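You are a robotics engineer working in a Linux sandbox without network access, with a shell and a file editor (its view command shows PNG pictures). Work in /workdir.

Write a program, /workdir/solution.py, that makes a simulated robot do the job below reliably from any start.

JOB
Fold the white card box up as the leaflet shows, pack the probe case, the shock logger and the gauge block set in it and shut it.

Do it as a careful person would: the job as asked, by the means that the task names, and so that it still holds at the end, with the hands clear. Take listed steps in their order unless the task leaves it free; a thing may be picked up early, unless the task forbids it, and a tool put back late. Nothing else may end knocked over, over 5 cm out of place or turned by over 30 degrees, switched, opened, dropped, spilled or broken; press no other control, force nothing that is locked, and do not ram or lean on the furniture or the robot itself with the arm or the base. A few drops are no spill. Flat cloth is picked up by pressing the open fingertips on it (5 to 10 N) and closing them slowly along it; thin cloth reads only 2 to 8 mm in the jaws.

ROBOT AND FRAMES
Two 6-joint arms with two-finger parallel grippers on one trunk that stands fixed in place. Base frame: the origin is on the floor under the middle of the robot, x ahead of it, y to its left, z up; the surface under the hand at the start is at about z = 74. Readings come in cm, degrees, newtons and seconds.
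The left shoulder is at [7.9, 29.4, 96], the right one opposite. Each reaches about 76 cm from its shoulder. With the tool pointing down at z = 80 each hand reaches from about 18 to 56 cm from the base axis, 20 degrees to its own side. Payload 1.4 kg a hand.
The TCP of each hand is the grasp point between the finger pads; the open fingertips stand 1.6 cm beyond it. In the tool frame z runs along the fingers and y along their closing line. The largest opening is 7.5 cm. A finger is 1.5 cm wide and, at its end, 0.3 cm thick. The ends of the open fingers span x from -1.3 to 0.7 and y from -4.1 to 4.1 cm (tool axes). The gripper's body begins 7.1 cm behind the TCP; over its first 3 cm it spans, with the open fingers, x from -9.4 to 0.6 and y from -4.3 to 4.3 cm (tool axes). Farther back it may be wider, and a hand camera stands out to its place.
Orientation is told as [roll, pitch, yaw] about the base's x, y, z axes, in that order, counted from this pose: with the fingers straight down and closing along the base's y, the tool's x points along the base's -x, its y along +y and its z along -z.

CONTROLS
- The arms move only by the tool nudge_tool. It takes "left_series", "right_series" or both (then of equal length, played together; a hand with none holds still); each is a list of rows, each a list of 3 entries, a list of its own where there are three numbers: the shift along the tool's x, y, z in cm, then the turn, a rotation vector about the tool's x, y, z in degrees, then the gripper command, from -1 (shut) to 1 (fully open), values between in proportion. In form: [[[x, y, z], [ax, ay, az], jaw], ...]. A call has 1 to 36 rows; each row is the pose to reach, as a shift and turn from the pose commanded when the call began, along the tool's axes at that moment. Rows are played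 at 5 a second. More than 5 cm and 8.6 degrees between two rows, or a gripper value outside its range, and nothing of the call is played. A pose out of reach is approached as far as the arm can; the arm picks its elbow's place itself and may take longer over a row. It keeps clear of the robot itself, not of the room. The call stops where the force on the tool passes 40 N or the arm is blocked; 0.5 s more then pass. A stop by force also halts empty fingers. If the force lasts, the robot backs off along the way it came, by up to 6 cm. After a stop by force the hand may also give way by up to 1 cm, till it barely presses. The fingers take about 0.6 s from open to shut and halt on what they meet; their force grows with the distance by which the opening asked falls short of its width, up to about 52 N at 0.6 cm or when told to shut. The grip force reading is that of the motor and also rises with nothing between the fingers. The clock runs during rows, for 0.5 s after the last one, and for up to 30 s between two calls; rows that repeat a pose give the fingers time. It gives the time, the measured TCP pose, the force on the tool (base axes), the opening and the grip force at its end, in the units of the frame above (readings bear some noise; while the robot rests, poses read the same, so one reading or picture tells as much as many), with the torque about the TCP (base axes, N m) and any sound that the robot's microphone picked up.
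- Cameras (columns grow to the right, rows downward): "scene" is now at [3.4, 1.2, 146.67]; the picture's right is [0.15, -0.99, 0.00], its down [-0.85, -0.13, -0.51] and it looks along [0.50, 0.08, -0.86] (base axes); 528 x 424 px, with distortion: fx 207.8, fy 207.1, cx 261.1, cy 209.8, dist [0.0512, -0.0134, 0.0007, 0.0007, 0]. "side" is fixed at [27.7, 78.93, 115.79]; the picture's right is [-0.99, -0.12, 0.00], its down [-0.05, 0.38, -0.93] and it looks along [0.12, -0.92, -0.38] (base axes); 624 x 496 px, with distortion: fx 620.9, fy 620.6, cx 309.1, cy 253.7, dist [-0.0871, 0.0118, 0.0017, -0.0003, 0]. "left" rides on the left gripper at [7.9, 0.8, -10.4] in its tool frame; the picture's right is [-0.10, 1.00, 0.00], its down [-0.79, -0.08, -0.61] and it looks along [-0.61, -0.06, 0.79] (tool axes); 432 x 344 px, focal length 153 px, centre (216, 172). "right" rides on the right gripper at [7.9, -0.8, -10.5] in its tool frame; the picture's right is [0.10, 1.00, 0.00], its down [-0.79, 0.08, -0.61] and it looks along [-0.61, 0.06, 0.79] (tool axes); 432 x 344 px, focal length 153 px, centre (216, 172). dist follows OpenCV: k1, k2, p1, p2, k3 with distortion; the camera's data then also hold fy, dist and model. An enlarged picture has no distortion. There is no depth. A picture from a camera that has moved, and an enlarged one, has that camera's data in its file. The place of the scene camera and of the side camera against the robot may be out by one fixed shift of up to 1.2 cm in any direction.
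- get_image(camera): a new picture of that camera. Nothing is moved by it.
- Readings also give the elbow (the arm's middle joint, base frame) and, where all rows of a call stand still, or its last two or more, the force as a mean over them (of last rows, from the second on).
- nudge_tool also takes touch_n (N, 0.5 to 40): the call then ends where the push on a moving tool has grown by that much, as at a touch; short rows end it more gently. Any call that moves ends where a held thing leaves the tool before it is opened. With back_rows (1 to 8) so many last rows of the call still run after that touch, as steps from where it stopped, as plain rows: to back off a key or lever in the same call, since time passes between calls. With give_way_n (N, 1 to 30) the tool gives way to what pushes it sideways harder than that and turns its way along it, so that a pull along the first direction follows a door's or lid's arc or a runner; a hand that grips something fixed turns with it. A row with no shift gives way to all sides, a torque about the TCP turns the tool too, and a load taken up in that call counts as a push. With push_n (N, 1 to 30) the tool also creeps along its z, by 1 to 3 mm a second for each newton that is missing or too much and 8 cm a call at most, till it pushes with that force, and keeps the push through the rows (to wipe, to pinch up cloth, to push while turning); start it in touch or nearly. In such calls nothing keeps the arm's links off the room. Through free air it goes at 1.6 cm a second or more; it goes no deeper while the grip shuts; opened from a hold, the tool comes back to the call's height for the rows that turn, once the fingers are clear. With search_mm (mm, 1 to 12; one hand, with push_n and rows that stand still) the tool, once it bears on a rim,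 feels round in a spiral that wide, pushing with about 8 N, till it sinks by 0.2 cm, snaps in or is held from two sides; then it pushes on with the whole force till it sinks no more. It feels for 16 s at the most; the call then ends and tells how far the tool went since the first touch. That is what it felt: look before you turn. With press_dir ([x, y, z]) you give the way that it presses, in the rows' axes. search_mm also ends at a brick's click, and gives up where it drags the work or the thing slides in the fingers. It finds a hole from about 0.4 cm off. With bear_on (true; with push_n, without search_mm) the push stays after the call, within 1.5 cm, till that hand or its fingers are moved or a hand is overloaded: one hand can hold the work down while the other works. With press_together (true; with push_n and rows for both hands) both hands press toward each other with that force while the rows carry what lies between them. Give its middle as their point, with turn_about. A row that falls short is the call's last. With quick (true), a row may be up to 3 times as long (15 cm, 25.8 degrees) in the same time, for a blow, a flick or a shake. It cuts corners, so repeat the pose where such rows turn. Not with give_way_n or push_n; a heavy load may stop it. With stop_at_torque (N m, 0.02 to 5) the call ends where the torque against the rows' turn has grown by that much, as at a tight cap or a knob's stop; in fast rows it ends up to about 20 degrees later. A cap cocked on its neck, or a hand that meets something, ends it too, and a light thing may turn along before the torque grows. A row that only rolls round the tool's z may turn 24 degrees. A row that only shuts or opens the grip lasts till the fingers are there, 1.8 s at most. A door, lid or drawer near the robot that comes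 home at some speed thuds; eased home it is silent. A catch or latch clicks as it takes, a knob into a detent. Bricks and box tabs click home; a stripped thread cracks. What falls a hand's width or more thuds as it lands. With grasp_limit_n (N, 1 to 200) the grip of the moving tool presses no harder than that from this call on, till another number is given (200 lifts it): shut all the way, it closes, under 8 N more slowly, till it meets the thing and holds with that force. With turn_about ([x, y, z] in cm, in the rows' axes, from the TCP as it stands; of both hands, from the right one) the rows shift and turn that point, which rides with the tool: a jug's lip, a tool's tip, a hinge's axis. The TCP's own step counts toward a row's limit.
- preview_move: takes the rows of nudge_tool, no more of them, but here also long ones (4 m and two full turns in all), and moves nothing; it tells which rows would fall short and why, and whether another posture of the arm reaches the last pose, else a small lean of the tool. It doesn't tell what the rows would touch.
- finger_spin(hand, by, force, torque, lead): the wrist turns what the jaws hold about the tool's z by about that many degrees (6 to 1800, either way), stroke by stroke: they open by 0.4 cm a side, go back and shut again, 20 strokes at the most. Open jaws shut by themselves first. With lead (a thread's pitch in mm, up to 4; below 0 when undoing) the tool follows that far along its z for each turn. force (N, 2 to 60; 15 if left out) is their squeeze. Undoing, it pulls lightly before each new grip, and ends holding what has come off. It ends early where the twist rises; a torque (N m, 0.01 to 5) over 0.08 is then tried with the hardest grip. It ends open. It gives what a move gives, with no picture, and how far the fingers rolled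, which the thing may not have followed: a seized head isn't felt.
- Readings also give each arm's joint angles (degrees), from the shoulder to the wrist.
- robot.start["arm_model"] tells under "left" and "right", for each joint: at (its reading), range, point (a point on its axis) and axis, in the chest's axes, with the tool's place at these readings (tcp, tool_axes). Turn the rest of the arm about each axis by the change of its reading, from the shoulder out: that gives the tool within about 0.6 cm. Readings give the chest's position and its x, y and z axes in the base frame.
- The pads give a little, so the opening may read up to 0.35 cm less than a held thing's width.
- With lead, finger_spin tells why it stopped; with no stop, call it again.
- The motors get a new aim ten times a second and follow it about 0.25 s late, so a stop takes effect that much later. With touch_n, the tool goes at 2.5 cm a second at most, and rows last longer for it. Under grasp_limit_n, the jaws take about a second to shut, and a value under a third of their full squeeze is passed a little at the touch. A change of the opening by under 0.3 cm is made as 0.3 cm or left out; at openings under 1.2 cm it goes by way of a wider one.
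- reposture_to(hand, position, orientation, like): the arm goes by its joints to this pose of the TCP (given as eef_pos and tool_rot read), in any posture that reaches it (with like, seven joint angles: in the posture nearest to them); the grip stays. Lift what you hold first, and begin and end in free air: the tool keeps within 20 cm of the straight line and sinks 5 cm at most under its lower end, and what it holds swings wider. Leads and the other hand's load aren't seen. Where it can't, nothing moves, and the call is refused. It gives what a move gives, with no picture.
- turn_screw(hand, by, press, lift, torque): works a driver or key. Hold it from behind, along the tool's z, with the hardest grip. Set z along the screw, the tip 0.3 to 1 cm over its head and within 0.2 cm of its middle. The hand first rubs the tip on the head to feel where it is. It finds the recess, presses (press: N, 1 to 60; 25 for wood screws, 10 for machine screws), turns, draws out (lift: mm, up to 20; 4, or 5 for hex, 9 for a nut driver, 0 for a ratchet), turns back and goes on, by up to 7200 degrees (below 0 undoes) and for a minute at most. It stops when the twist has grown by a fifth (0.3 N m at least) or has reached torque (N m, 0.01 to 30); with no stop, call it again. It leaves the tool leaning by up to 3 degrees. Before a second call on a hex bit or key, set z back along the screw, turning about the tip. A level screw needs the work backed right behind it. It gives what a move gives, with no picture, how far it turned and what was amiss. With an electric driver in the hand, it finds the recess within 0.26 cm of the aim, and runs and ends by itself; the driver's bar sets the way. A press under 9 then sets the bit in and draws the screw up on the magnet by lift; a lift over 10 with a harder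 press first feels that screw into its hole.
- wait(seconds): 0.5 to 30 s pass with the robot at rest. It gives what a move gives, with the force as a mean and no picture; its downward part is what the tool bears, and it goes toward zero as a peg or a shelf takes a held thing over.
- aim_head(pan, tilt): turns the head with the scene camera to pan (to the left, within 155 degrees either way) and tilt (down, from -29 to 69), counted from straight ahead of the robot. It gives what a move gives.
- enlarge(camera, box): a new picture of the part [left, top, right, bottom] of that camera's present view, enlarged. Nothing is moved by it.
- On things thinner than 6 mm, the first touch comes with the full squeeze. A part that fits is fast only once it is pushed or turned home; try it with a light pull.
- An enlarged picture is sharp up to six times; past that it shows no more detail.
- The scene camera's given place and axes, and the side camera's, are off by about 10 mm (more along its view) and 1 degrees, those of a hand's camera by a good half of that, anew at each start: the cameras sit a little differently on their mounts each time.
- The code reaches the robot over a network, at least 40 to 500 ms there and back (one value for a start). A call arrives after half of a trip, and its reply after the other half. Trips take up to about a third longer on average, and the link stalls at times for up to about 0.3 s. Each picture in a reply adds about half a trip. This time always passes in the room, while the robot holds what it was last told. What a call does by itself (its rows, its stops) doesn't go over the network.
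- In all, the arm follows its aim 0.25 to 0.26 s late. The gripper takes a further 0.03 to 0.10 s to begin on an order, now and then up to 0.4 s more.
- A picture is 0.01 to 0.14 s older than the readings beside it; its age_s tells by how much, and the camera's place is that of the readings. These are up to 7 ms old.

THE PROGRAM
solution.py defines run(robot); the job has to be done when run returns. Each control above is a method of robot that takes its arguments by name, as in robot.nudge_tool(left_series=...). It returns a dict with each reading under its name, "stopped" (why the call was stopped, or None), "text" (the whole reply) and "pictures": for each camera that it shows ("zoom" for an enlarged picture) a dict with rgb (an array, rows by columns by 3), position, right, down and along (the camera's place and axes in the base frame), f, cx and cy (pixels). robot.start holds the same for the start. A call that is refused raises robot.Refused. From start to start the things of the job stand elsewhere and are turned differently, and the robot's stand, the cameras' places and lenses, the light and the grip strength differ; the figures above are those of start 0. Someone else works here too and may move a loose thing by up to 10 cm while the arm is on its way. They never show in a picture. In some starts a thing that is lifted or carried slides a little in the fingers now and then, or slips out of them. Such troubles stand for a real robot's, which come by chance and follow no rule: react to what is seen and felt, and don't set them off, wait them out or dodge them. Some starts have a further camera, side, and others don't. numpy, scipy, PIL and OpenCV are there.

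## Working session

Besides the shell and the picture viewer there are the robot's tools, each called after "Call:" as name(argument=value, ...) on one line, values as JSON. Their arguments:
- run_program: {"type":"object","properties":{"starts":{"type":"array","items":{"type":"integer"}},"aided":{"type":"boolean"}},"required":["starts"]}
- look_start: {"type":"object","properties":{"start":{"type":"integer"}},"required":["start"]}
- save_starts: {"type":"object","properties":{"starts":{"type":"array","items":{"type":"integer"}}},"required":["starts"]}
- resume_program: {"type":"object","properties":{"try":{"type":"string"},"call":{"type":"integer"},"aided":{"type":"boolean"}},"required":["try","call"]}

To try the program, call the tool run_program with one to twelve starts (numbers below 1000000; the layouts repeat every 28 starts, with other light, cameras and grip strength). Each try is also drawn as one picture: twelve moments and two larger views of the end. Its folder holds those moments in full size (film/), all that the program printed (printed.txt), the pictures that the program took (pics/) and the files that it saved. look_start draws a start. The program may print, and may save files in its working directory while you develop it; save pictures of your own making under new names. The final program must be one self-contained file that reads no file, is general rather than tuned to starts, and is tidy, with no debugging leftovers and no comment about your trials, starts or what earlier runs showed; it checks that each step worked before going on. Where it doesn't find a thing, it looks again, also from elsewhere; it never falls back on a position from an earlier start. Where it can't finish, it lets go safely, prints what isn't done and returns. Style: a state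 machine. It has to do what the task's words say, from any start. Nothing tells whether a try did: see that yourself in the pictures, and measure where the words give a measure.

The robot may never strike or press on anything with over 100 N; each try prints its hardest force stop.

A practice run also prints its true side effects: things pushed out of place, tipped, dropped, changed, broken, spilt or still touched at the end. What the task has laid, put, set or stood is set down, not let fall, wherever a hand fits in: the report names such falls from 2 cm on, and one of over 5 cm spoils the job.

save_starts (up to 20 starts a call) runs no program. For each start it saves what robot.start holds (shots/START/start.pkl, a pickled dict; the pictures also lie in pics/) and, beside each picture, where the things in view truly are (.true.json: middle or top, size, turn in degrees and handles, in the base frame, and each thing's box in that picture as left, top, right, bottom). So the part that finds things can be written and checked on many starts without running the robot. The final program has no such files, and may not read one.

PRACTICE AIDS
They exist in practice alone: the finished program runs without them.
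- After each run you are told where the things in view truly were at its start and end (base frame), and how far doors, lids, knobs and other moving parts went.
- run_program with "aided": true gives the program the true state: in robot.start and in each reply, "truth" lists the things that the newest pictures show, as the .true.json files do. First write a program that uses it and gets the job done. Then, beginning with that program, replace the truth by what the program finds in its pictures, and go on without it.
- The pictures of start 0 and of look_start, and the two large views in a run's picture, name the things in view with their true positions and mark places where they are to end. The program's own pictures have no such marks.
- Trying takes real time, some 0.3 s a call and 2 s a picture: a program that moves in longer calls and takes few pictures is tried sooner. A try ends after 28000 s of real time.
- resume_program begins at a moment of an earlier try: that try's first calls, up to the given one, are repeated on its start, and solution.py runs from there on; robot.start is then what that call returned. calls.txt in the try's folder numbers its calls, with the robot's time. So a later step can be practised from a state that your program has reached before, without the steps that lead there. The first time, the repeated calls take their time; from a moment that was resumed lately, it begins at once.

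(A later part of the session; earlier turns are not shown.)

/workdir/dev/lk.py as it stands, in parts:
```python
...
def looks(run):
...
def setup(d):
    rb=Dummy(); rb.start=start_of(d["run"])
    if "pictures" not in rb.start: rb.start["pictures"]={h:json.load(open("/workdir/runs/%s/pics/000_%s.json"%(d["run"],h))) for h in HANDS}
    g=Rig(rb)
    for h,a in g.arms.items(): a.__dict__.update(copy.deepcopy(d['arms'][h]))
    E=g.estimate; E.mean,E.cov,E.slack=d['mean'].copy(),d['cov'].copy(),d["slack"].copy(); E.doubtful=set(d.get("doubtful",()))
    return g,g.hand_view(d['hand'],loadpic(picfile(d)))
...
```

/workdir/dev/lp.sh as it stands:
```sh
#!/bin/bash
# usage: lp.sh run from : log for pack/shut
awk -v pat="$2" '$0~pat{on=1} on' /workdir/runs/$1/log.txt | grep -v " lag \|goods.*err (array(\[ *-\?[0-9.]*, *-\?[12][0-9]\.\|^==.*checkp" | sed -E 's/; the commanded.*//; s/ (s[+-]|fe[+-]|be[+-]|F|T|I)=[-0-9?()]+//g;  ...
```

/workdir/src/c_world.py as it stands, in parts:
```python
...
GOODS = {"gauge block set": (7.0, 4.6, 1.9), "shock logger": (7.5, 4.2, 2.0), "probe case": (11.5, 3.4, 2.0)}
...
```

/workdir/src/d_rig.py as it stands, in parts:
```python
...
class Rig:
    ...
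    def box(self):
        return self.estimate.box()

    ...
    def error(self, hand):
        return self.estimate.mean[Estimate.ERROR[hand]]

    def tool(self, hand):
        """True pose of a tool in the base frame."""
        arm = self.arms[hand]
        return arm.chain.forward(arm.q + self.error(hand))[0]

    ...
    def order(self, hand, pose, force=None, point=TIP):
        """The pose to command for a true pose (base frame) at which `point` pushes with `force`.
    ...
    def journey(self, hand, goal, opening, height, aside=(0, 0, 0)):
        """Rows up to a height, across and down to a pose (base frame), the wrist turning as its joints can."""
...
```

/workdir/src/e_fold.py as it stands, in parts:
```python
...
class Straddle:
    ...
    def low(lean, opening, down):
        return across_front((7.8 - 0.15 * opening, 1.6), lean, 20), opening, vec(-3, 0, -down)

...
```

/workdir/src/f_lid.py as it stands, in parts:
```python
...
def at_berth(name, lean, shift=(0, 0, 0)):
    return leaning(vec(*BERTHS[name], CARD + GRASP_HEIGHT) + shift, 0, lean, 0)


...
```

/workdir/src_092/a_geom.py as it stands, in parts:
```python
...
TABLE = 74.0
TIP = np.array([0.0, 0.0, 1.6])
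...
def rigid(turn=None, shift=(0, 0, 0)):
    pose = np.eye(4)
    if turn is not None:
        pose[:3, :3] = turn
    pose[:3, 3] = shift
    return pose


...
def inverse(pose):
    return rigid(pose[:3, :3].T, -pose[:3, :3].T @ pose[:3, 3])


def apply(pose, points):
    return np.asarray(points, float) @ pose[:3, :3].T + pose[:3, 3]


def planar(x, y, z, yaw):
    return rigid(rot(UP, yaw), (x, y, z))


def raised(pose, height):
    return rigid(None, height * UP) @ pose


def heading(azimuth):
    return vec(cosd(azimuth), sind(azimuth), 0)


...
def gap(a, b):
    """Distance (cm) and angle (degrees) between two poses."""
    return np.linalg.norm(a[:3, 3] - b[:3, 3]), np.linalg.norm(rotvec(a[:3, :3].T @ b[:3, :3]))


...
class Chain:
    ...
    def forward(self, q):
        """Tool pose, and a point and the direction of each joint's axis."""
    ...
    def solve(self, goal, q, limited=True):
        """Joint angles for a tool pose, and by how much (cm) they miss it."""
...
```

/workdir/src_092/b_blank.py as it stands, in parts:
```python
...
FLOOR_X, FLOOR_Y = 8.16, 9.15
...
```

Call:
run_program(starts=[55,43,30,35,42,45,48,53], aided=true)

```text
start 55: the program ran to its end; ended at 1282 s after 544 calls; force stops 0; side effects: goods tray was pushed out of place; picture: runs/094_start55/film.png
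truly, at the start (base frame, cm): white card box middle [37.6, -15.8, 74.1], turned 142.0 degrees; probe case middle [49.1, 17.9, 75.4], turned -1.0 degrees; white card box inside top [37.5, -15.9, 74.3], turned 142.0 degrees; shock logger middle [49.3, 10.2, 75.4], turned 6.0 degrees; gauge block set middle [48.9, 25.6, 75.3], turned 4.0 degrees; white card box right side middle [28.5, -8.6, 74.1], turned to 0.0 degrees (shut 90.0, open 0.0); white card box right back ear middle [21.9, -16.9, 74.1], turned to 0.0 degrees (shut 90.0, open 0.0); white card box right front ear middle [35.1, -0.1, 74.1], turned to -0.0 degrees (shut 90.0, open 0.0); white card box back wall middle [31.0, -24.1, 74.1], turned to -0.0 degrees (shut 90.0, open 0.0); white card box front wall middle [44.2, -7.4, 74.1], turned to -0.0 degrees (shut 90.0, open 0.0); white card box wall top middle [45.9, -5.2, 74.1], turned to -0.0 degrees (shut 90.0, open 0.0); white card box inner wall middle [47.6, -3.1, 74.1], turned to -0.0 degrees (shut 90.0, open 0.0); white card box left side middle [46.7, -23.0, 74.1], turned to 0.0 degrees (shut 90.0, open 0.0); white card box right lid wing middle [16.2, -25.7, 74.1], turned to 0.0 degrees (shut 90.0, open 0.0); white card box lid middle [24.7, -32.0, 74.1], turned to -0.0 degrees (shut 90.0, open 0.0); white card box left back ear middle [40.1, -31.3, 74.1], turned to 0.0 degrees (shut 90.0, open 0.0)
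truly, at the end (base frame, cm): white card box middle [39.6, -13.7, 74.1], turned 180.0 degrees; probe case middle [45.4, -14.1, 75.3], turned -86.0 degrees; white card box inside top [39.6, -13.9, 74.3], turned 180.0 degrees; shock logger middle [40.5, -13.6, 75.3], turned -89.0 degrees; gauge block set middle [34.9, -13.5, 75.2], turned -89.0 degrees; white card box right back ear middle [33.1, -21.6, 76.6], turned to 89.4 degrees (shut 90.0, open 0.0)
truly, parts that move: white card box right side turns from 90 (shut) to 0 (open) degrees: 0 at the start, 0 to 149.6 on the way, 89.3 at the end; white card box right back ear turns from 90 (shut) to 0 (open) degrees: 0 at the start, -33.4 to 149.9 on the way, 89.4 at the end; white card box right front ear turns from 90 (shut) to 0 (open) degrees: -0 at the start, -32.9 to 150.4 on the way, 89.6 at the end; white card box back wall turns from 90 (shut) to 0 (open) degrees: -0 at the start, -0.9 to 90.5 on the way, 87.3 at the end; white card box front wall turns from 90 (shut) to 0 (open) degrees: -0 at the start, -2.5 to 90.8 on the way, 89.4 at the end; white card box wall top turns from 90 (shut) to 0 (open) degrees: -0 at the start, -0.3 to 97.9 on the way, 83 at the end; white card box inner wall turns from 90 (shut) to 0 (open) degrees: -0 at the start, -1 to 106.9 on the way, 96.1 at the end; white card box left side turns from 90 (shut) to 0 (open) degrees: 0 at the start, 0 to 159.9 on the way, 88.9 at the end
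Could not pack: the shock logger is not where it was.
The box is folded, packed and shut.

start 43: the program ran to its end; ended at 1198 s after 536 calls; force stops 0; side effects: none; picture: runs/094_start43/film.png
truly, at the start (base frame, cm): white card box middle [42.9, -13.9, 74.1], turned 169.0 degrees; probe case middle [54.1, 21.4, 75.4], turned 84.0 degrees; white card box inside top [42.9, -14.0, 74.3], turned 169.0 degrees; shock logger middle [61.8, 21.0, 75.4], turned 91.0 degrees; gauge block set middle [46.4, 21.8, 75.3], turned 89.0 degrees; white card box right side middle [31.5, -11.6, 74.1], turned to 0.0 degrees (shut 90.0, open 0.0); white card box right front ear middle [33.6, -1.1, 74.1], turned to -0.0 degrees (shut 90.0, open 0.0); white card box right back ear middle [29.5, -22.0, 74.1], turned to 0.0 degrees (shut 90.0, open 0.0); white card box front wall middle [45.0, -3.4, 74.1], turned to -0.0 degrees (shut 90.0, open 0.0); white card box wall top middle [45.5, -0.7, 74.1], turned to -0.0 degrees (shut 90.0, open 0.0); white card box inner wall middle [46.0, 2.0, 74.1], turned to 0.0 degrees (shut 90.0, open 0.0); white card box back wall middle [40.9, -24.3, 74.1], turned to -0.0 degrees (shut 90.0, open 0.0); white card box right lid wing middle [28.5, -32.5, 74.1], turned to 0.0 degrees (shut 90.0, open 0.0); white card box left side middle [54.3, -16.1, 74.1], turned to 0.0 degrees (shut 90.0, open 0.0); white card box left front ear middle [56.4, -5.5, 74.1], turned to -0.0 degrees (shut 90.0, open 0.0); white card box lid middle [38.9, -34.2, 74.1], turned to 0.0 degrees (shut 90.0, open 0.0)
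truly, at the end (base frame, cm): white card box middle [41.9, -9.3, 74.1], turned 180.0 degrees; probe case middle [47.6, -10.2, 75.3], turned 91.0 degrees; white card box inside top [41.9, -9.4, 74.3], turned 180.0 degrees; shock logger middle [42.6, -9.0, 75.3], turned 90.0 degrees; gauge block set middle [37.2, -9.3, 75.2], turned 90.0 degrees
truly, parts that move: white card box right side turns from 90 (shut) to 0 (open) degrees: 0 at the start, 0 to 148.3 on the way, 89.6 at the end; white card box right front ear turns from 90 (shut) to 0 (open) degrees: -0 at the start, -27.9 to 151.3 on the way, 89.6 at the end; white card box right back ear turns from 90 (shut) to 0 (open) degrees: 0 at the start, -28.2 to 152 on the way, 89.5 at the end; white card box front wall turns from 90 (shut) to 0 (open) degrees: -0 at the start, -0.1 to 91.2 on the way, 89.5 at the end; white card box wall top turns from 90 (shut) to 0 (open) degrees: -0 at the start, -0.3 to 97.8 on the way, 81.1 at the end; white card box inner wall turns from 90 (shut) to 0 (open) degrees: 0 at the start, -0.9 to 108 on the way, 98 at the end; white card box back wall turns from 90 (shut) to 0 (open) degrees: -0 at the start, -0.6 to 90.5 on the way, 88 at the end; white card box right lid wing turns from 90 (shut) to 0 (open) degrees: 0 at the start, 0 to 156.9 on the way, 92.7 at the end
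The box is folded, packed and shut.

start 30: the program ran to its end; ended at 1376 s after 561 calls; force stops 0; side effects: none; picture: runs/094_start30/film.png
truly, at the start (base frame, cm): white card box middle [42.7, -17.7, 74.1], turned 163.0 degrees; probe case middle [36.5, 15.1, 75.4], turned 69.0 degrees; white card box inside top [42.6, -17.9, 74.3], turned 163.0 degrees; shock logger middle [43.8, 12.7, 75.4], turned 76.0 degrees; gauge block set middle [29.2, 17.5, 75.3], turned 74.0 degrees; white card box right side middle [31.6, -14.3, 74.1], turned to 0.0 degrees (shut 90.0, open 0.0); white card box right front ear middle [34.8, -4.0, 74.1], turned to -0.0 degrees (shut 90.0, open 0.0); white card box right back ear middle [28.5, -24.4, 74.1], turned to 0.0 degrees (shut 90.0, open 0.0); white card box front wall middle [45.8, -7.6, 74.1], turned to -0.0 degrees (shut 90.0, open 0.0); white card box back wall middle [39.5, -27.9, 74.1], turned to -0.0 degrees (shut 90.0, open 0.0); white card box wall top middle [46.7, -4.9, 74.1], turned to -0.0 degrees (shut 90.0, open 0.0); white card box right lid wing middle [26.3, -34.7, 74.1], turned to 0.0 degrees (shut 90.0, open 0.0); white card box inner wall middle [47.5, -2.3, 74.1], turned to 0.0 degrees (shut 90.0, open 0.0); goods tray middle [36.5, 15.1, 74.5], turned 72.0 degrees; white card box lid middle [36.5, -37.5, 74.1], turned to 0.0 degrees (shut 90.0, open 0.0); white card box left side middle [53.8, -21.2, 74.1], turned to 0.0 degrees (shut 90.0, open 0.0)
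truly, at the end (base frame, cm): white card box middle [41.2, -10.6, 74.1], turned -180.0 degrees; probe case middle [46.8, -11.3, 75.3], turned 91.0 degrees; white card box inside top [41.2, -10.8, 74.3], turned -180.0 degrees; shock logger middle [42.1, -10.7, 75.3], turned 89.0 degrees; gauge block set middle [36.3, -10.5, 75.2], turned 91.0 degrees; goods tray middle [36.5, 15.1, 74.5], turned 72.0 degrees
truly, parts that move: white card box right side turns from 90 (shut) to 0 (open) degrees: 0 at the start, 0 to 148.8 on the way, 89.6 at the end; white card box right front ear turns from 90 (shut) to 0 (open) degrees: -0 at the start, -29.8 to 153.9 on the way, 89.6 at the end; white card box right back ear turns from 90 (shut) to 0 (open) degrees: 0 at the start, -30.4 to 152.6 on the way, 89.4 at the end; white card box front wall turns from 90 (shut) to 0 (open) degrees: -0 at the start, -0.2 to 90.7 on the way, 89.4 at the end; white card box back wall turns from 90 (shut) to 0 (open) degrees: -0 at the start, -0.5 to 90.5 on the way, 87.6 at the end; white card box wall top turns from 90 (shut) to 0 (open) degrees: -0 at the start, -0.3 to 98.1 on the way, 84.3 at the end; white card box right lid wing turns from 90 (shut) to 0 (open) degrees: 0 at the start, 0 to 169.7 on the way, 99.9 at the end; white card box inner wall turns from 90 (shut) to 0 (open) degrees: 0 at the start, -1 to 101.4 on the way, 94.8 at the end
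The box is folded, packed and shut.

start 35: the program ran to its end; ended at 1357 s after 682 calls; force stops 2, the hardest at 47 N; side effects: none; picture: runs/094_start35/film.png
truly, at the start (base frame, cm): white card box middle [46.7, -5.0, 74.2], turned -165.0 degrees; probe case middle [43.4, 26.8, 75.4], turned -86.0 degrees; white card box inside top [46.8, -5.2, 74.3], turned -165.0 degrees; shock logger middle [35.8, 25.8, 75.4], turned -79.0 degrees; gauge block set middle [51.1, 27.8, 75.3], turned -81.0 degrees; white card box right front ear middle [32.7, 2.3, 74.2], turned to -0.0 degrees (shut 90.0, open 0.0); white card box right side middle [35.5, -8.1, 74.2], turned to -0.0 degrees (shut 90.0, open 0.0); white card box right back ear middle [38.3, -18.3, 74.2], turned to 0.0 degrees (shut 90.0, open 0.0); white card box front wall middle [43.9, 5.2, 74.2], turned to -0.0 degrees (shut 90.0, open 0.0); white card box wall top middle [43.2, 7.9, 74.2], turned to 0.0 degrees (shut 90.0, open 0.0); white card box inner wall middle [42.5, 10.6, 74.2], turned to 0.0 degrees (shut 90.0, open 0.0); goods tray middle [43.4, 26.8, 74.5], turned -83.0 degrees; white card box back wall middle [49.5, -15.3, 74.2], turned to 0.0 degrees (shut 90.0, open 0.0); white card box right lid wing middle [42.0, -28.1, 74.1], turned to 0.0 degrees (shut 90.0, open 0.0); white card box left front ear middle [55.1, 8.4, 74.2], turned to -0.0 degrees (shut 90.0, open 0.0); white card box left side middle [57.9, -2.0, 74.2], turned to -0.0 degrees (shut 90.0, open 0.0)
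truly, at the end (base frame, cm): white card box middle [43.3, -8.5, 74.1], turned -177.0 degrees; probe case middle [49.1, -9.4, 75.3], turned -87.0 degrees; white card box inside top [43.3, -8.6, 74.3], turned -177.0 degrees; shock logger middle [44.1, -7.8, 75.3], turned -87.0 degrees; gauge block set middle [38.7, -8.4, 75.2], turned -86.0 degrees; goods tray middle [43.4, 26.8, 74.5], turned -83.0 degrees; white card box right lid wing middle [35.2, -16.7, 85.4], turned to 92.9 degrees (shut 90.0, open 0.0)
truly, parts that move: white card box right front ear turns from 90 (shut) to 0 (open) degrees: -0 at the start, -30.2 to 150.6 on the way, 89.6 at the end; white card box right side turns from 90 (shut) to 0 (open) degrees: -0 at the start, -0 to 149 on the way, 89.2 at the end; white card box right back ear turns from 90 (shut) to 0 (open) degrees: 0 at the start, -30.8 to 146.1 on the way, 87.1 at the end; white card box front wall turns from 90 (shut) to 0 (open) degrees: -0 at the start, -1 to 90.5 on the way, 89.4 at the end; white card box wall top turns from 90 (shut) to 0 (open) degrees: 0 at the start, -0.3 to 98.2 on the way, 83.5 at the end; white card box inner wall turns from 90 (shut) to 0 (open) degrees: 0 at the start, -1.5 to 105.4 on the way, 95.6 at the end; white card box back wall turns from 90 (shut) to 0 (open) degrees: 0 at the start, -0.3 to 90.5 on the way, 51.7 at the end; white card box right lid wing turns from 90 (shut) to 0 (open) degrees: 0 at the start, 0 to 158 on the way, 92.9 at the end
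Could not shut: the lid is not seen to be shut.
Could not recover: the box is not where it was.
Could not recover: the box is not where it was.
Could not recover: the box is not where it was.
Not done: shut, and all steps after it.

start 42: the program ran to its end; ended at 1506 s after 638 calls; force stops 1, the hardest at 40 N; side effects: none; picture: runs/094_start42/film.png
truly, at the start (base frame, cm): white card box middle [38.5, -20.0, 74.1], turned -165.0 degrees; probe case middle [46.0, 12.6, 75.4], turned 82.0 degrees; white card box inside top [38.5, -20.2, 74.3], turned -165.0 degrees; shock logger middle [53.6, 11.9, 75.4], turned 89.0 degrees; gauge block set middle [38.3, 13.3, 75.3], turned 87.0 degrees; white card box right front ear middle [24.5, -12.6, 74.1], turned to -0.0 degrees (shut 90.0, open 0.0); white card box front wall middle [35.8, -9.8, 74.1], turned to -0.0 degrees (shut 90.0, open 0.0); white card box right side middle [27.3, -23.0, 74.1], turned to 0.0 degrees (shut 90.0, open 0.0); white card box wall top middle [35.0, -7.1, 74.1], turned to -0.0 degrees (shut 90.0, open 0.0); white card box inner wall middle [34.3, -4.4, 74.1], turned to -0.0 degrees (shut 90.0, open 0.0); white card box right back ear middle [30.0, -33.2, 74.1], turned to 0.0 degrees (shut 90.0, open 0.0); white card box back wall middle [41.2, -30.3, 74.1], turned to -0.0 degrees (shut 90.0, open 0.0); white card box left front ear middle [46.9, -6.7, 74.1], turned to -0.0 degrees (shut 90.0, open 0.0); white card box left side middle [49.7, -17.0, 74.1], turned to 0.0 degrees (shut 90.0, open 0.0); white card box left back ear middle [52.4, -27.3, 74.1], turned to 0.0 degrees (shut 90.0, open 0.0); white card box right lid wing middle [33.7,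 -43.1, 74.1], turned to 0.0 degrees (shut 90.0, open 0.0)
truly, at the end (base frame, cm): white card box middle [40.6, -8.9, 74.1], turned -177.0 degrees; probe case middle [46.7, -9.7, 75.3], turned 93.0 degrees; white card box inside top [40.6, -9.1, 74.3], turned -177.0 degrees; shock logger middle [41.4, -9.5, 75.3], turned 94.0 degrees; gauge block set middle [35.6, -8.7, 75.2], turned 94.0 degrees
truly, parts that move: white card box right front ear turns from 90 (shut) to 0 (open) degrees: -0 at the start, -29.3 to 154 on the way, 89.6 at the end; white card box front wall turns from 90 (shut) to 0 (open) degrees: -0 at the start, -0.2 to 90.7 on the way, 89.5 at the end; white card box right side turns from 90 (shut) to 0 (open) degrees: 0 at the start, 0 to 148.7 on the way, 89.3 at the end; white card box wall top turns from 90 (shut) to 0 (open) degrees: -0 at the start, -0.4 to 98.3 on the way, 82.3 at the end; white card box inner wall turns from 90 (shut) to 0 (open) degrees: -0 at the start, -1 to 108.8 on the way, 96.8 at the end; white card box right back ear turns from 90 (shut) to 0 (open) degrees: 0 at the start, -29.9 to 152.8 on the way, 89.7 at the end; white card box back wall turns from 90 (shut) to 0 (open) degrees: -0 at the start, -0.3 to 90.6 on the way, 87.5 at the end; white card box left front ear turns from 90 (shut) to 0 (open) degrees: -0 at the start, -15.3 to 154.1 on the way, 89.6 at the end
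Could not fold sides: a hand was held up on its way back.
Could not fold back ears: the back ear- springs back.
The box is folded, packed and shut.

start 45: the program ran to its end; ended at 1136 s after 535 calls; force stops 0; side effects: none; picture: runs/094_start45/film.png
truly, at the start (base frame, cm): white card box middle [43.5, -19.4, 74.1], turned 169.0 degrees; probe case middle [40.0, 10.8, 75.4], turned -84.0 degrees; white card box inside top [43.5, -19.5, 74.3], turned 169.0 degrees; shock logger middle [32.4, 9.6, 75.4], turned -77.0 degrees; gauge block set middle [47.6, 12.0, 75.3], turned -79.0 degrees; goods tray middle [40.0, 10.8, 74.5], turned -81.0 degrees; white card box right side middle [32.1, -17.2, 74.1], turned to 0.0 degrees (shut 90.0, open 0.0); white card box right front ear middle [34.1, -6.6, 74.1], turned to -0.0 degrees (shut 90.0, open 0.0); white card box right back ear middle [30.1, -27.6, 74.1], turned to 0.0 degrees (shut 90.0, open 0.0); white card box inner wall middle [46.5, -3.5, 74.1], turned to 0.0 degrees (shut 90.0, open 0.0); white card box wall top middle [46.0, -6.2, 74.1], turned to -0.0 degrees (shut 90.0, open 0.0); white card box front wall middle [45.4, -8.9, 74.1], turned to -0.0 degrees (shut 90.0, open 0.0); white card box back wall middle [41.5, -29.8, 74.1], turned to -0.0 degrees (shut 90.0, open 0.0); white card box right lid wing middle [29.2, -38.1, 74.1], turned to 0.0 degrees (shut 90.0, open 0.0); white card box left side middle [54.9, -21.5, 74.1], turned to 0.0 degrees (shut 90.0, open 0.0); white card box lid middle [39.6, -39.7, 74.1], turned to 0.0 degrees (shut 90.0, open 0.0)
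truly, at the end (base frame, cm): white card box middle [41.7, -12.6, 74.1], turned -179.0 degrees; probe case middle [47.2, -12.5, 75.3], turned -89.0 degrees; white card box inside top [41.7, -12.8, 74.3], turned -179.0 degrees; shock logger middle [42.5, -12.0, 75.3], turned -89.0 degrees; gauge block set middle [36.7, -12.3, 75.2], turned -89.0 degrees
truly, parts that move: white card box right side turns from 90 (shut) to 0 (open) degrees: 0 at the start, 0 to 149.1 on the way, 89.4 at the end; white card box right front ear turns from 90 (shut) to 0 (open) degrees: -0 at the start, -30.9 to 147.2 on the way, 89.6 at the end; white card box right back ear turns from 90 (shut) to 0 (open) degrees: 0 at the start, -31.4 to 151.6 on the way, 89.7 at the end; white card box inner wall turns from 90 (shut) to 0 (open) degrees: 0 at the start, 0 to 105 on the way, 96.7 at the end; white card box wall top turns from 90 (shut) to 0 (open) degrees: -0 at the start, -0.3 to 98.2 on the way, 82.4 at the end; white card box front wall turns from 90 (shut) to 0 (open) degrees: -0 at the start, -2.5 to 90.7 on the way, 89.5 at the end; white card box back wall turns from 90 (shut) to 0 (open) degrees: -0 at the start, -2 to 90.5 on the way, 87.6 at the end; white card box right lid wing turns from 90 (shut) to 0 (open) degrees: 0 at the start, 0 to 163.3 on the way, 96.4 at the end
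The box is folded, packed and shut.

start 48: the program ran to its end; ended at 1168 s after 542 calls; force stops 1, the hardest at 40 N; side effects: none; picture: runs/094_start48/film.png
truly, at the start (base frame, cm): white card box middle [40.9, -15.5, 74.1], turned -170.0 degrees; probe case middle [40.7, 18.8, 75.4], turned -89.0 degrees; white card box inside top [41.0, -15.7, 74.3], turned -170.0 degrees; shock logger middle [33.0, 18.3, 75.4], turned -82.0 degrees; gauge block set middle [48.4, 19.4, 75.3], turned -84.0 degrees; goods tray middle [40.7, 18.8, 74.5], turned -86.0 degrees; white card box inner wall middle [38.1, 0.4, 74.1], turned to 0.0 degrees (shut 90.0, open 0.0); white card box right side middle [29.5, -17.6, 74.1], turned to 0.0 degrees (shut 90.0, open 0.0); white card box right front ear middle [27.6, -7.0, 74.1], turned to -0.0 degrees (shut 90.0, open 0.0); white card box wall top middle [38.6, -2.3, 74.1], turned to -0.0 degrees (shut 90.0, open 0.0); white card box front wall middle [39.1, -5.1, 74.1], turned to -0.0 degrees (shut 90.0, open 0.0); white card box right back ear middle [31.4, -28.0, 74.1], turned to 0.0 degrees (shut 90.0, open 0.0); white card box back wall middle [42.8, -26.0, 74.1], turned to -0.0 degrees (shut 90.0, open 0.0); white card box left front ear middle [50.5, -2.9, 74.1], turned to -0.0 degrees (shut 90.0, open 0.0); white card box left side middle [52.4, -13.5, 74.1], turned to 0.0 degrees (shut 90.0, open 0.0); white card box right lid wing middle [34.2, -38.1, 74.1], turned to 0.0 degrees (shut 90.0, open 0.0)
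truly, at the end (base frame, cm): white card box middle [41.9, -9.7, 74.1], turned -177.0 degrees; probe case middle [47.4, -10.0, 75.3], turned -87.0 degrees; white card box inside top [41.9, -9.9, 74.3], turned -177.0 degrees; shock logger middle [42.5, -9.7, 75.3], turned -87.0 degrees; gauge block set middle [36.9, -9.5, 75.2], turned -86.0 degrees; goods tray middle [40.7, 18.8, 74.5], turned -86.0 degrees
truly, parts that move: white card box inner wall turns from 90 (shut) to 0 (open) degrees: 0 at the start, -1 to 108.8 on the way, 96.1 at the end; white card box right side turns from 90 (shut) to 0 (open) degrees: 0 at the start, 0 to 148.2 on the way, 89.4 at the end; white card box right front ear turns from 90 (shut) to 0 (open) degrees: -0 at the start, -27.8 to 155.1 on the way, 89.6 at the end; white card box wall top turns from 90 (shut) to 0 (open) degrees: -0 at the start, -0.3 to 98.3 on the way, 83 at the end; white card box front wall turns from 90 (shut) to 0 (open) degrees: -0 at the start, -0.3 to 90.7 on the way, 89.5 at the end; white card box right back ear turns from 90 (shut) to 0 (open) degrees: 0 at the start, -27.8 to 155.5 on the way, 89.7 at the end; white card box back wall turns from 90 (shut) to 0 (open) degrees: -0 at the start, -0.3 to 90.5 on the way, 87.6 at the end; white card box left front ear turns from 90 (shut) to 0 (open) degrees: -0 at the start, -34 to 155.3 on the way, 89.6 at the end
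The box is folded, packed and shut.

start 53: the program ran to its end; ended at 1084 s after 516 calls; force stops 0; side effects: none; picture: runs/094_start53/film.png
truly, at the start (base frame, cm): white card box middle [43.3, -5.2, 74.1], turned 161.0 degrees; probe case middle [39.4, 27.9, 75.4], turned -118.0 degrees; white card box inside top [43.2, -5.3, 74.3], turned 161.0 degrees; shock logger middle [32.4, 31.1, 75.4], turned -111.0 degrees; gauge block set middle [46.4, 24.6, 75.3], turned -113.0 degrees; white card box right side middle [32.2, -1.5, 74.1], turned to 0.0 degrees (shut 90.0, open 0.0); white card box right back ear middle [28.9, -11.5, 74.1], turned to 0.0 degrees (shut 90.0, open 0.0); white card box right front ear middle [35.7, 8.7, 74.1], turned to -0.0 degrees (shut 90.0, open 0.0); white card box back wall middle [39.9, -15.3, 74.1], turned to -0.0 degrees (shut 90.0, open 0.0); goods tray middle [39.4, 27.9, 74.5], turned -115.0 degrees; white card box right lid wing middle [26.5, -21.8, 74.1], turned to 0.0 degrees (shut 90.0, open 0.0); white card box front wall middle [46.6, 4.9, 74.1], turned to -0.0 degrees (shut 90.0, open 0.0); white card box wall top middle [47.5, 7.5, 74.1], turned to -0.0 degrees (shut 90.0, open 0.0); white card box inner wall middle [48.4, 10.1, 74.1], turned to 0.0 degrees (shut 90.0, open 0.0); white card box lid middle [36.7, -24.8, 74.1], turned to 0.0 degrees (shut 90.0, open 0.0); white card box left side middle [54.3, -8.9, 74.1], turned to 0.0 degrees (shut 90.0, open 0.0)
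truly, at the end (base frame, cm): white card box middle [41.1, -10.8, 74.1], turned -180.0 degrees; probe case middle [46.6, -11.1, 75.3], turned 91.0 degrees; white card box inside top [41.1, -10.9, 74.3], turned -180.0 degrees; shock logger middle [41.8, -10.7, 75.3], turned 92.0 degrees; gauge block set middle [36.4, -10.1, 75.2], turned -88.0 degrees; goods tray middle [39.4, 27.9, 74.5], turned -115.0 degrees
truly, parts that move: white card box right side turns from 90 (shut) to 0 (open) degrees: 0 at the start, 0 to 149.9 on the way, 89.6 at the end; white card box right back ear turns from 90 (shut) to 0 (open) degrees: 0 at the start, -34.2 to 154.3 on the way, 89.4 at the end; white card box right front ear turns from 90 (shut) to 0 (open) degrees: -0 at the start, -33.7 to 150.1 on the way, 89.6 at the end; white card box back wall turns from 90 (shut) to 0 (open) degrees: -0 at the start, -0.5 to 90.5 on the way, 87.6 at the end; white card box right lid wing turns from 90 (shut) to 0 (open) degrees: 0 at the start, 0 to 157.6 on the way, 93 at the end; white card box front wall turns from 90 (shut) to 0 (open) degrees: -0 at the start, -0.2 to 91.2 on the way, 89.5 at the end; white card box wall top turns from 90 (shut) to 0 (open) degrees: -0 at the start, -0.3 to 98.2 on the way, 80.5 at the end; white card box inner wall turns from 90 (shut) to 0 (open) degrees: 0 at the start, -0.1 to 110 on the way, 98.5 at the end
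The box is folded, packed and shut.
```

```bash
cd /workdir; dev/lp.sh 094_start35 "checkpoint shut" 210 | head -30; echo; grep "place\|== check\|survey\|TROUBLE\|>>" runs/094_start55/log.txt | cut -c1-130 | grep -v "held thing\|click"; grep "tray" runs/094_start55/printed.txt | head
```

```text
1214 #605 look l m0.85 box 43.3 -10.6 y91 (-0.6 -0.3 +0)| B=42 L=7(10) fl=65 w+=93(96) w-=96
1222 #608 ajar: l [7.9 1.6 2.5] [5.9 1.6 4.5] w2.8 g0 F[0 1 0] r [ 0.8 2.2 10.7] [ 0.8 2.2 10.7] w0.0 g43 F[-1 -1 0] B=90(40) L=59(10) fl=65 w+=93(96) w-=96
1227 #611 flap in: l [8.1 1.6 3.2] [6.3 1.6 4. ] w2.0 g0 F[1 1 0] r [1.9 2.3 7.6] [1.9 2.3 7.6] w0.0 g44 F[-2 3 6] B=90(40) L=76(10) fl=106(66) w+=93(96) w-=96
1232 #614 lid down: l [11.1 0.9 7. ] [8.9 1. 9.1] w3.0 g0 F[ 0 0 -1] r [0.8 2.4 5.9] [0.8 2.4 5.9] w0.0 g44 F[-1 0 2] B=90(40) L=85(10) fl=44(66) w+=93(96) w-=96?
1251 #623 tell [0.49 0.77 0.65 0.61 0.67]: l [14.8 0.8 8.8] [ 8.7 0.9 13. ] w7.5 g0 F[ 0 0 -1] B=52?(40) L=50(10) fl=60(66) w+=93(96) w-=96
 told box 43.3 -8.5 y93 (-1.0 -0.3 +0)| B=52?(80) L=50(67) fl=60(95) w+=93(96) w-=96
1251 #624 end: l [14.9 0.8 8.7] [ 8.7 1. 12.9] w7.5 g0 F[ 0 0 -1] B=52?(80) L=50(67) fl=60(95) w+=93(96) w-=96
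1251 #625 TROUBLE the lid is not seen to be shut: l [14.9 0.8 8.7] [ 8.7 1. 12.9] w7.5 g0 F[ 0 0 -1] B=52?(80) L=50(67) fl=60(95) w+=93(96) w-=96
1275 #629 survey [46.4 -9.6 20. ] 0.45
1284 #634 look l m0.36 twice box 43.3 -8.5 y93 (+3.1 -1.1 -73)| B=52(80) L=50(67) fl=60(95) w+=93?(96) w-=96
1290 #639 look l m0.24 twice box 43.3 -8.5 y93 (+3.1 -1.1 -73)| B=52(80) L=50(67) fl=60(95) w+=93?(96) w-=96
1296 #644 look l m0.04 twice box 43.3 -8.5 y93 (+3.1 -1.1 -73)| B=52(80) L=50(67) fl=60(95) w+=93?(96) w-=96
1303 #648 survey [46.4 -9.2 20. ] 0.44
1312 #653 look l m0.28 twice box 43.3 -8.5 y93 (+3.1 -0.7 -73)| B=52(80) L=50(67) fl=60(95) w+=93?(96) w-=96
1317 #658 look l m0.15 twice box 43.3 -8.5 y93 (+3.1 -0.7 -73)| B=52(80) L=50(67) fl=60(95) w+=93?(96) w-=96
1323 #663 look l m0.10 twice box 43.3 -8.5 y93 (+3.1 -0.7 -73)| B=52(80) L=50(67) fl=60(95) w+=93?(96) w-=96
1331 #667 survey [46.4 -9.2 20. ] 0.44
1338 #671 look l m0.15 twice box 43.3 -8.5 y93 (+3.1 -0.7 -73)| B=52(80) L=50(67) fl=60(95) w+=93?(96) w-=96
1344 #676 look l m0.18 twice box 43.3 -8.5 y93 (+3.1 -0.7 -73)| B=52(80) L=50(67) fl=60(95) w+=93?(96) w-=96
1350 #681 look l m0.15 twice box 43.3 -8.5 y93 (+3.1 -0.7 -73)| B=52(80) L=50(67) fl=60(95) w+=93?(96) w-=96
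real 1781 t 1356

== checkpoint find_blank call 0 t 0 real 0
5 #4 survey [ 37.6 -14.8  53. ] 0.72
== checkpoint fold_sides call 15 t 24 real 26
24 #15 place side+: [ 38.  -15.7  52.5] 11.9 -> [ 40.   -17.    52.49] 10.5
24 #15 place side-: [ 38.  -15.7  52.5] 10.0 -> [ 39.   -18.    52.49] 10.2
24 #15 place side+: [ 38.  -15.7  52.5] 11.9 -> [ 40.   -17.    52.49] 10.5
125 #62 place side-: [ 35.9 -14.   53.2] 27.6 -> [ 40. -14.  87.] 1.3
146 #70 place side-: [ 40.  -14.4  85.9] 1.6 -> [ 40. -14.  87.] 1.3
   >> #92 stopped in row 9 (right hand): the arm was blocked (hand on something outside); the commanded pose is now the measured o
   >> #101 stopped in row 9 (right hand): the arm was blocked (hand on something outside); the commanded pose is now the measured 
== checkpoint fold_front_ears call 129 t 288 real 412
288 #129 place front ear+: [ 40.  -14.4  84.8] 3.0 -> [ 41. -14.  87.] 2.5
336 #144 place front ear-: [ 40.  -14.4  85.5] 2.6 -> [ 38. -14.  87.] 1.2
== checkpoint start_inner_wall call 165 t 417 real 647
422 #166 place top: [ 40.3 -14.1  86. ] 1.0 -> [ 40. -14.  87.] 0.9
== checkpoint raise_front_wall call 203 t 516 real 782
516 #203 place front: [ 40.1 -15.6  85.3] 5.0 -> [ 40. -11.  90.] 0.7
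530 #209 place front: [ 39.8 -11.2  89.4] 1.0 -> [ 40. -11.  90.] 0.7
== checkpoint roll_inner_wall call 244 t 590 real 887
== checkpoint fold_back_ears call 273 t 647 real 943
647 #273 place back ear+: [ 39.4 -11.1  89.9] 6.0 -> [ 42. -10.  93.] 1.7
664 #281 place back ear+: [ 41.5 -10.   92.6] 1.3 -> [ 42. -10.  93.] 1.7
708 #293 place back ear-: [ 42.1 -10.1  91.5] 1.8 -> [ 40. -12.  90.] 0.5
== checkpoint fold_wings_and_flap call 302 t 747 real 1035
747 #302 place wing+: [ 41.9 -10.   92. ] 1.8 -> [ 40. -11.  90.] 0.5
844 #343 place wing-: [ 42.  -10.4  91.3] 2.0 -> [ 40. -11.  90.] 0.5
   >> #357 stopped in row 9 (right hand): the arm was blocked (hand on something outside); the commanded pose is now the measured 
   >> #368 stopped in row 7 (right hand): the arm was blocked; the commanded pose is now the measured one
936 #383 place flap: [ 42.  -11.   91.3] 1.9 -> [ 40. -11.  90.] 0.5
== checkpoint raise_back_wall call 406 t 995 real 1330
995 #406 place lid: [ 42.2 -10.9  91.6] 2.2 -> [ 40. -12.  90.] 0.6
== checkpoint pack call 429 t 1054 real 1410
1094 #455 TROUBLE the shock logger is not where it was: l [27.7 -3.7  8. ] [21.  -5.2  8. ] w6.8 g0 F[-1 -2  0]  F=90 T=83 I=96(92
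1102 #460 survey [ 42.4 -11.6  86. ] 0.71
1108 #462 place lid: [ 43.  -12.3  85.1] 109.7 -> [ 40. -14.  90.] 3.0
1132 #471 place lid: [ 40.  -14.2  89.2] 2.8 -> [ 40. -14.  90.] 3.0
== checkpoint shut call 519 t 1209 real 1576
```

View /workdir/runs/094_start55/film.png

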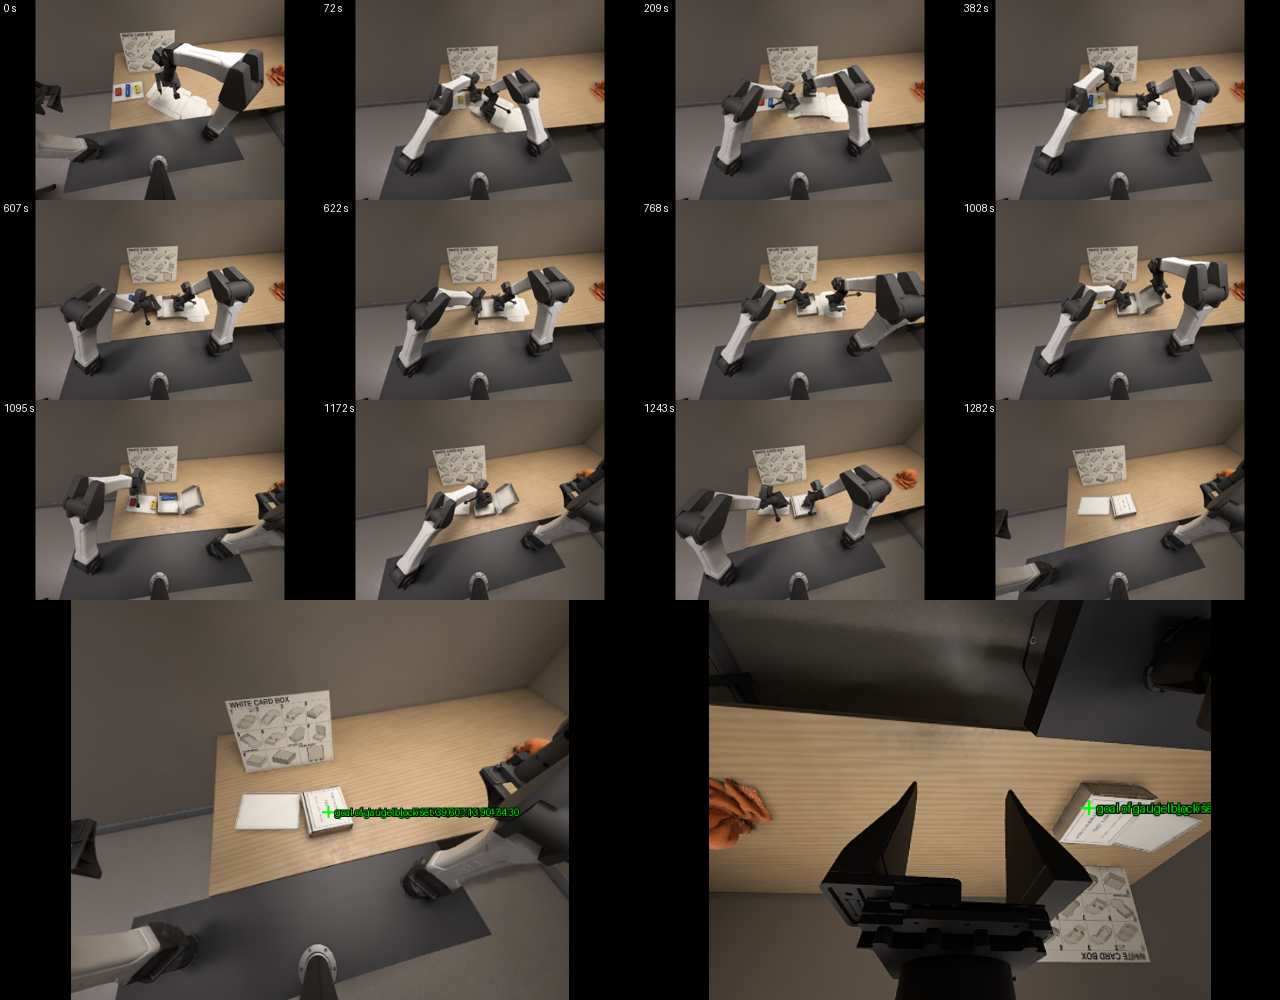

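```bash
cd /workdir && export OMP_NUM_THREADS=1 && cat > /tmp/t1.py <<'E'
exec(open('/workdir/dev/lk.py').read())
np.set_printoptions(precision=1,suppress=True,linewidth=200)
last=None
for d in looks('094_start55'):
    T=d['T']; s=' '.join('%s %s %s'%(n[:5],T[n]['centre'][:2],T[n]['yaw']) for n in ('goods tray','probe case','shock logger') if n in T)
    if s!=last: print(d['n'],d['by'][-2:],s)
    last=s
E
python3 /tmp/t1.py | cut -c1-200; dev/lp.sh 094_start55 "checkpoint pack" 170 | head -24
```

```text
7 ['sight', 'fresh_view'] probe [49.1, 17.9] -1.0 shock [49.3, 10.2] 6.0
13 ['sight', 'fresh_view'] goods [49.1, 17.9] 2.0 probe [49.1, 17.9] -1.0 shock [49.3, 10.2] 6.0
444 ['put', 'fresh_view'] goods [45.9, 8.5] -12.0 probe [46.5, -11.3] -90.0 shock [42.6, -0.9] -15.0
450 ['berth_offset', 'fresh_view'] goods [45.9, 8.5] -12.0 probe [48.0, -14.0] -92.0 shock [42.6, -0.9] -14.0
454 ['pick', 'spot_goods'] goods [46.0, 8.5] -12.0 probe [48.0, -14.0] -92.0 shock [42.6, -0.9] -14.0
471 ['slide', 'fresh_view'] goods [46.0, 8.5] -12.0 probe [45.3, -15.5] -88.0 shock [42.6, -0.9] -14.0
491 ['put', 'fresh_view'] goods [46.2, 8.5] -13.0 probe [45.3, -15.5] -88.0 shock [40.2, -14.4] -92.0
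497 ['berth_offset', 'fresh_view'] goods [46.2, 8.5] -13.0 probe [45.3, -15.5] -88.0 shock [40.5, -14.9] -92.0
541 ['tell', 'fresh_view'] goods [46.2, 8.5] -13.0 probe [45.4, -14.1] -86.0 shock [40.5, -13.6] -89.0
 goods gauge block set [48.9, 25.6, 75.3] 4.0 0 err (([-0.6, 1.8]), 2)
 goods shock logger [49.3, 10.2, 75.4] 6.0 0 err (([-0.3, 1.5]), 0)
 goods probe case [49.1, 17.9, 75.4] -1.0 0 err (([-0.3, 1.7]), 1)
 goods probe case [49.1, 17.9, 75.4] -1.0 0 err (([0. , 1.5]), 2)
 goods probe case [49.1, 17.9, 75.4] -1.0 0 err (([-0.1, 1.5]), 2)
1078 #444 look l m0.81 box 41.0 -13.2 y87 (+1.7 -0.1 +2)| B=41 L=7? fl=67? w+=93? w-=96
1082 #446 put: l [-0.9 -8.8 1.7] [-1.2 -5.4 1.4] w3.4 g40 F[-2 -2 3] B=41 L=7? fl=67? w+=93? w-=95
1087 #450 look l m0.94 box 42.4 -13.0 y83 (+0.9 +0.2 +1)| B=41 L=6? fl=67? w+=93? w-=95
1087 #451 berth 0.91 0.00
== again pack
 goods probe case [48.0, -14.0, 75.3] -92.0 0 err (([ 0.8, 33.6]), -88)
 goods shock logger [42.6, -0.9, 75.4] -14.0 0 err None
1094 #455 TROUBLE the shock logger is not where it was: l [27.7 -3.7 8. ] [21. -5.2 8. ] w6.8 g0 F[-1 -2 0] B=41? L=6? fl=67 w+=93? w-=95?
1102 #460 survey [ 42.4 -11.6 86. ] 0.71
1108 #462 look l m0.82 box 42.4 -13.0 y83 (+0.6 +0.7 +2)| B=41 L=6? fl=67? w+=92? w-=95?
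== again pack
1108 #462 place lid: [ 43. -12.3 85.1] 109.7 -> [ 40. -14. 90.] 3.0
1121 #467 look r m0.74 twice box 42.4 -13.0 y83 (+0.4 +0.8 +2)| B=41 L=6 fl=67? w+=92 w-=95?
1132 #471 look r m0.84 box 39.6 -14.8 y88 (+0.4 +0.6 +1)| B=41 L=6 fl=67? w+=92 w-=95?
1132 #471 place lid: [ 40. -14.2 89.2] 2.8 -> [ 40. -14. 90.] 3.0
1144 #475 look l m0.90 box 39.6 -14.8 y88 (+0.5 +0.5 +1)| B=41 L=6 fl=67? w+=92? w-=95?
1144 #476 berth 0.00 0.00
 goods gauge block set [47.6, 16.1, 75.3] -10.0 0 err (([-0.3, 1.8]), 2)
 goods shock logger [42.6, -0.9, 75.4] -14.0 0 err (([-0.1, 1.3]), 1)
```

```bash
cd /workdir && export OMP_NUM_THREADS=1 && cat > /tmp/t1.py <<'E'
exec(open('/workdir/dev/lk.py').read())
np.set_printoptions(precision=1,suppress=True,linewidth=200)
import sys
for run in sorted(glob.glob('/workdir/runs/094_*')):
  run=os.path.basename(run); L=looks(run); line=[]
  for i,d in enumerate(L):
    if d['by'][-2:]!=['pick','spot_goods'] or L[i+1]['by'][-2:]!=['put','fresh_view']: continue
    g,v=setup(d); a=g.arms['left']; tip=apply(g.tool('left'),TIP); name=min(GOODS,key=lambda n:np.linalg.norm(tip[:2]-d['T'][n]['centre'][:2]))
    P=raised(g.tool('left'),TABLE+1.15-tip[2]); t=d['T'][name]
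    thing=inverse(P)@planar(*apply(P,TIP)[:2],74.4,t['yaw']); corners=apply(thing,(np.array(list(np.ndindex(2,2,2)))-(.5,.5,0))*GOODS[name])
    z=P[:3,2]; ax=heading(t['yaw']); lean=min((22,30,38),key=lambda l:abs(l-np.degrees(np.arcsin(abs(z@ax))))); tilt=np.degrees(np.arctan2(z@heading(t['yaw']+90),-z[2]))
    a.q=a.chain.solve(g.order('left',raised(P,3)),a.q)[0]; a.pose=a.command=a.chain.forward(a.q)[0]
    goal=g.box()@rigid(None,(FLOOR_X+GOODS[name][0]/2+3,0,3.2))@at_berth(name,lean)
    rows=g.journey('left',goal,0,4.2); low=[]
    for pose,_ in rows:
        q=a.chain.solve(pose,a.q)[0]; T=a.chain.forward(q+g.error('left'))[0]; low.append(apply(T,corners)[:,2].min()-74)
    line.append('%s lean%d tilt%d turn%d low %.1f'%(name[0],lean,tilt,gap(P,goal)[1],min(low)))
  print(run,' | '.join(line))
E
python3 /tmp/t1.py | cut -c1-200; grep -A16 "^43[4-9] \|^44[0-6] " runs/094_start55/calls.txt | head -14
```

```text
094_start30 p lean30 tilt0 turn22 low 3.3 | s lean30 tilt0 turn15 low 3.4 | g lean30 tilt0 turn16 low 3.3
094_start35 p lean30 tilt0 turn1 low 3.3 | s lean30 tilt0 turn9 low 3.3 | g lean30 tilt0 turn7 low 3.4
094_start42 p lean30 tilt1 turn9 low 3.5 | s lean38 tilt6 turn5 low 3.4 | g lean30 tilt1 turn20 low 3.4
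094_start43 p lean30 tilt0 turn7 low 3.3 | s lean30 tilt-9 turn9 low 3.1 | g lean30 tilt0 turn0 low 3.4
094_start45 p lean30 tilt0 turn4 low 3.4 | s lean30 tilt0 turn12 low 3.4 | g lean30 tilt0 turn8 low 3.4
094_start48 p lean30 tilt-1 turn0 low 3.4 | s lean30 tilt0 turn6 low 3.4 | g lean30 tilt-1 turn3 low 3.4
094_start53 p lean30 tilt1 turn151 low 1.7 | s lean30 tilt0 turn159 low 2.1 | g lean30 tilt0 turn22 low 3.2
094_start55 p lean30 tilt1 turn88 low 2.8 | s lean30 tilt0 turn77 low 2.9 | g lean30 tilt0 turn81 low 3.2
434 1061.9 s nudge_tool
435 1062.2 s get_image
436 1062.7 s preview_move
437 1064.1 s nudge_tool
438 1066.9 s nudge_tool
439 1068.2 s nudge_tool
440 1072.2 s nudge_tool
441 1073.9 s nudge_tool
442 1076.7 s nudge_tool
443 1078.1 s wait
444 1078.4 s get_image
445 1082.2 s nudge_tool
446 1082.5 s get_image
447 1085.1 s nudge_tool
```

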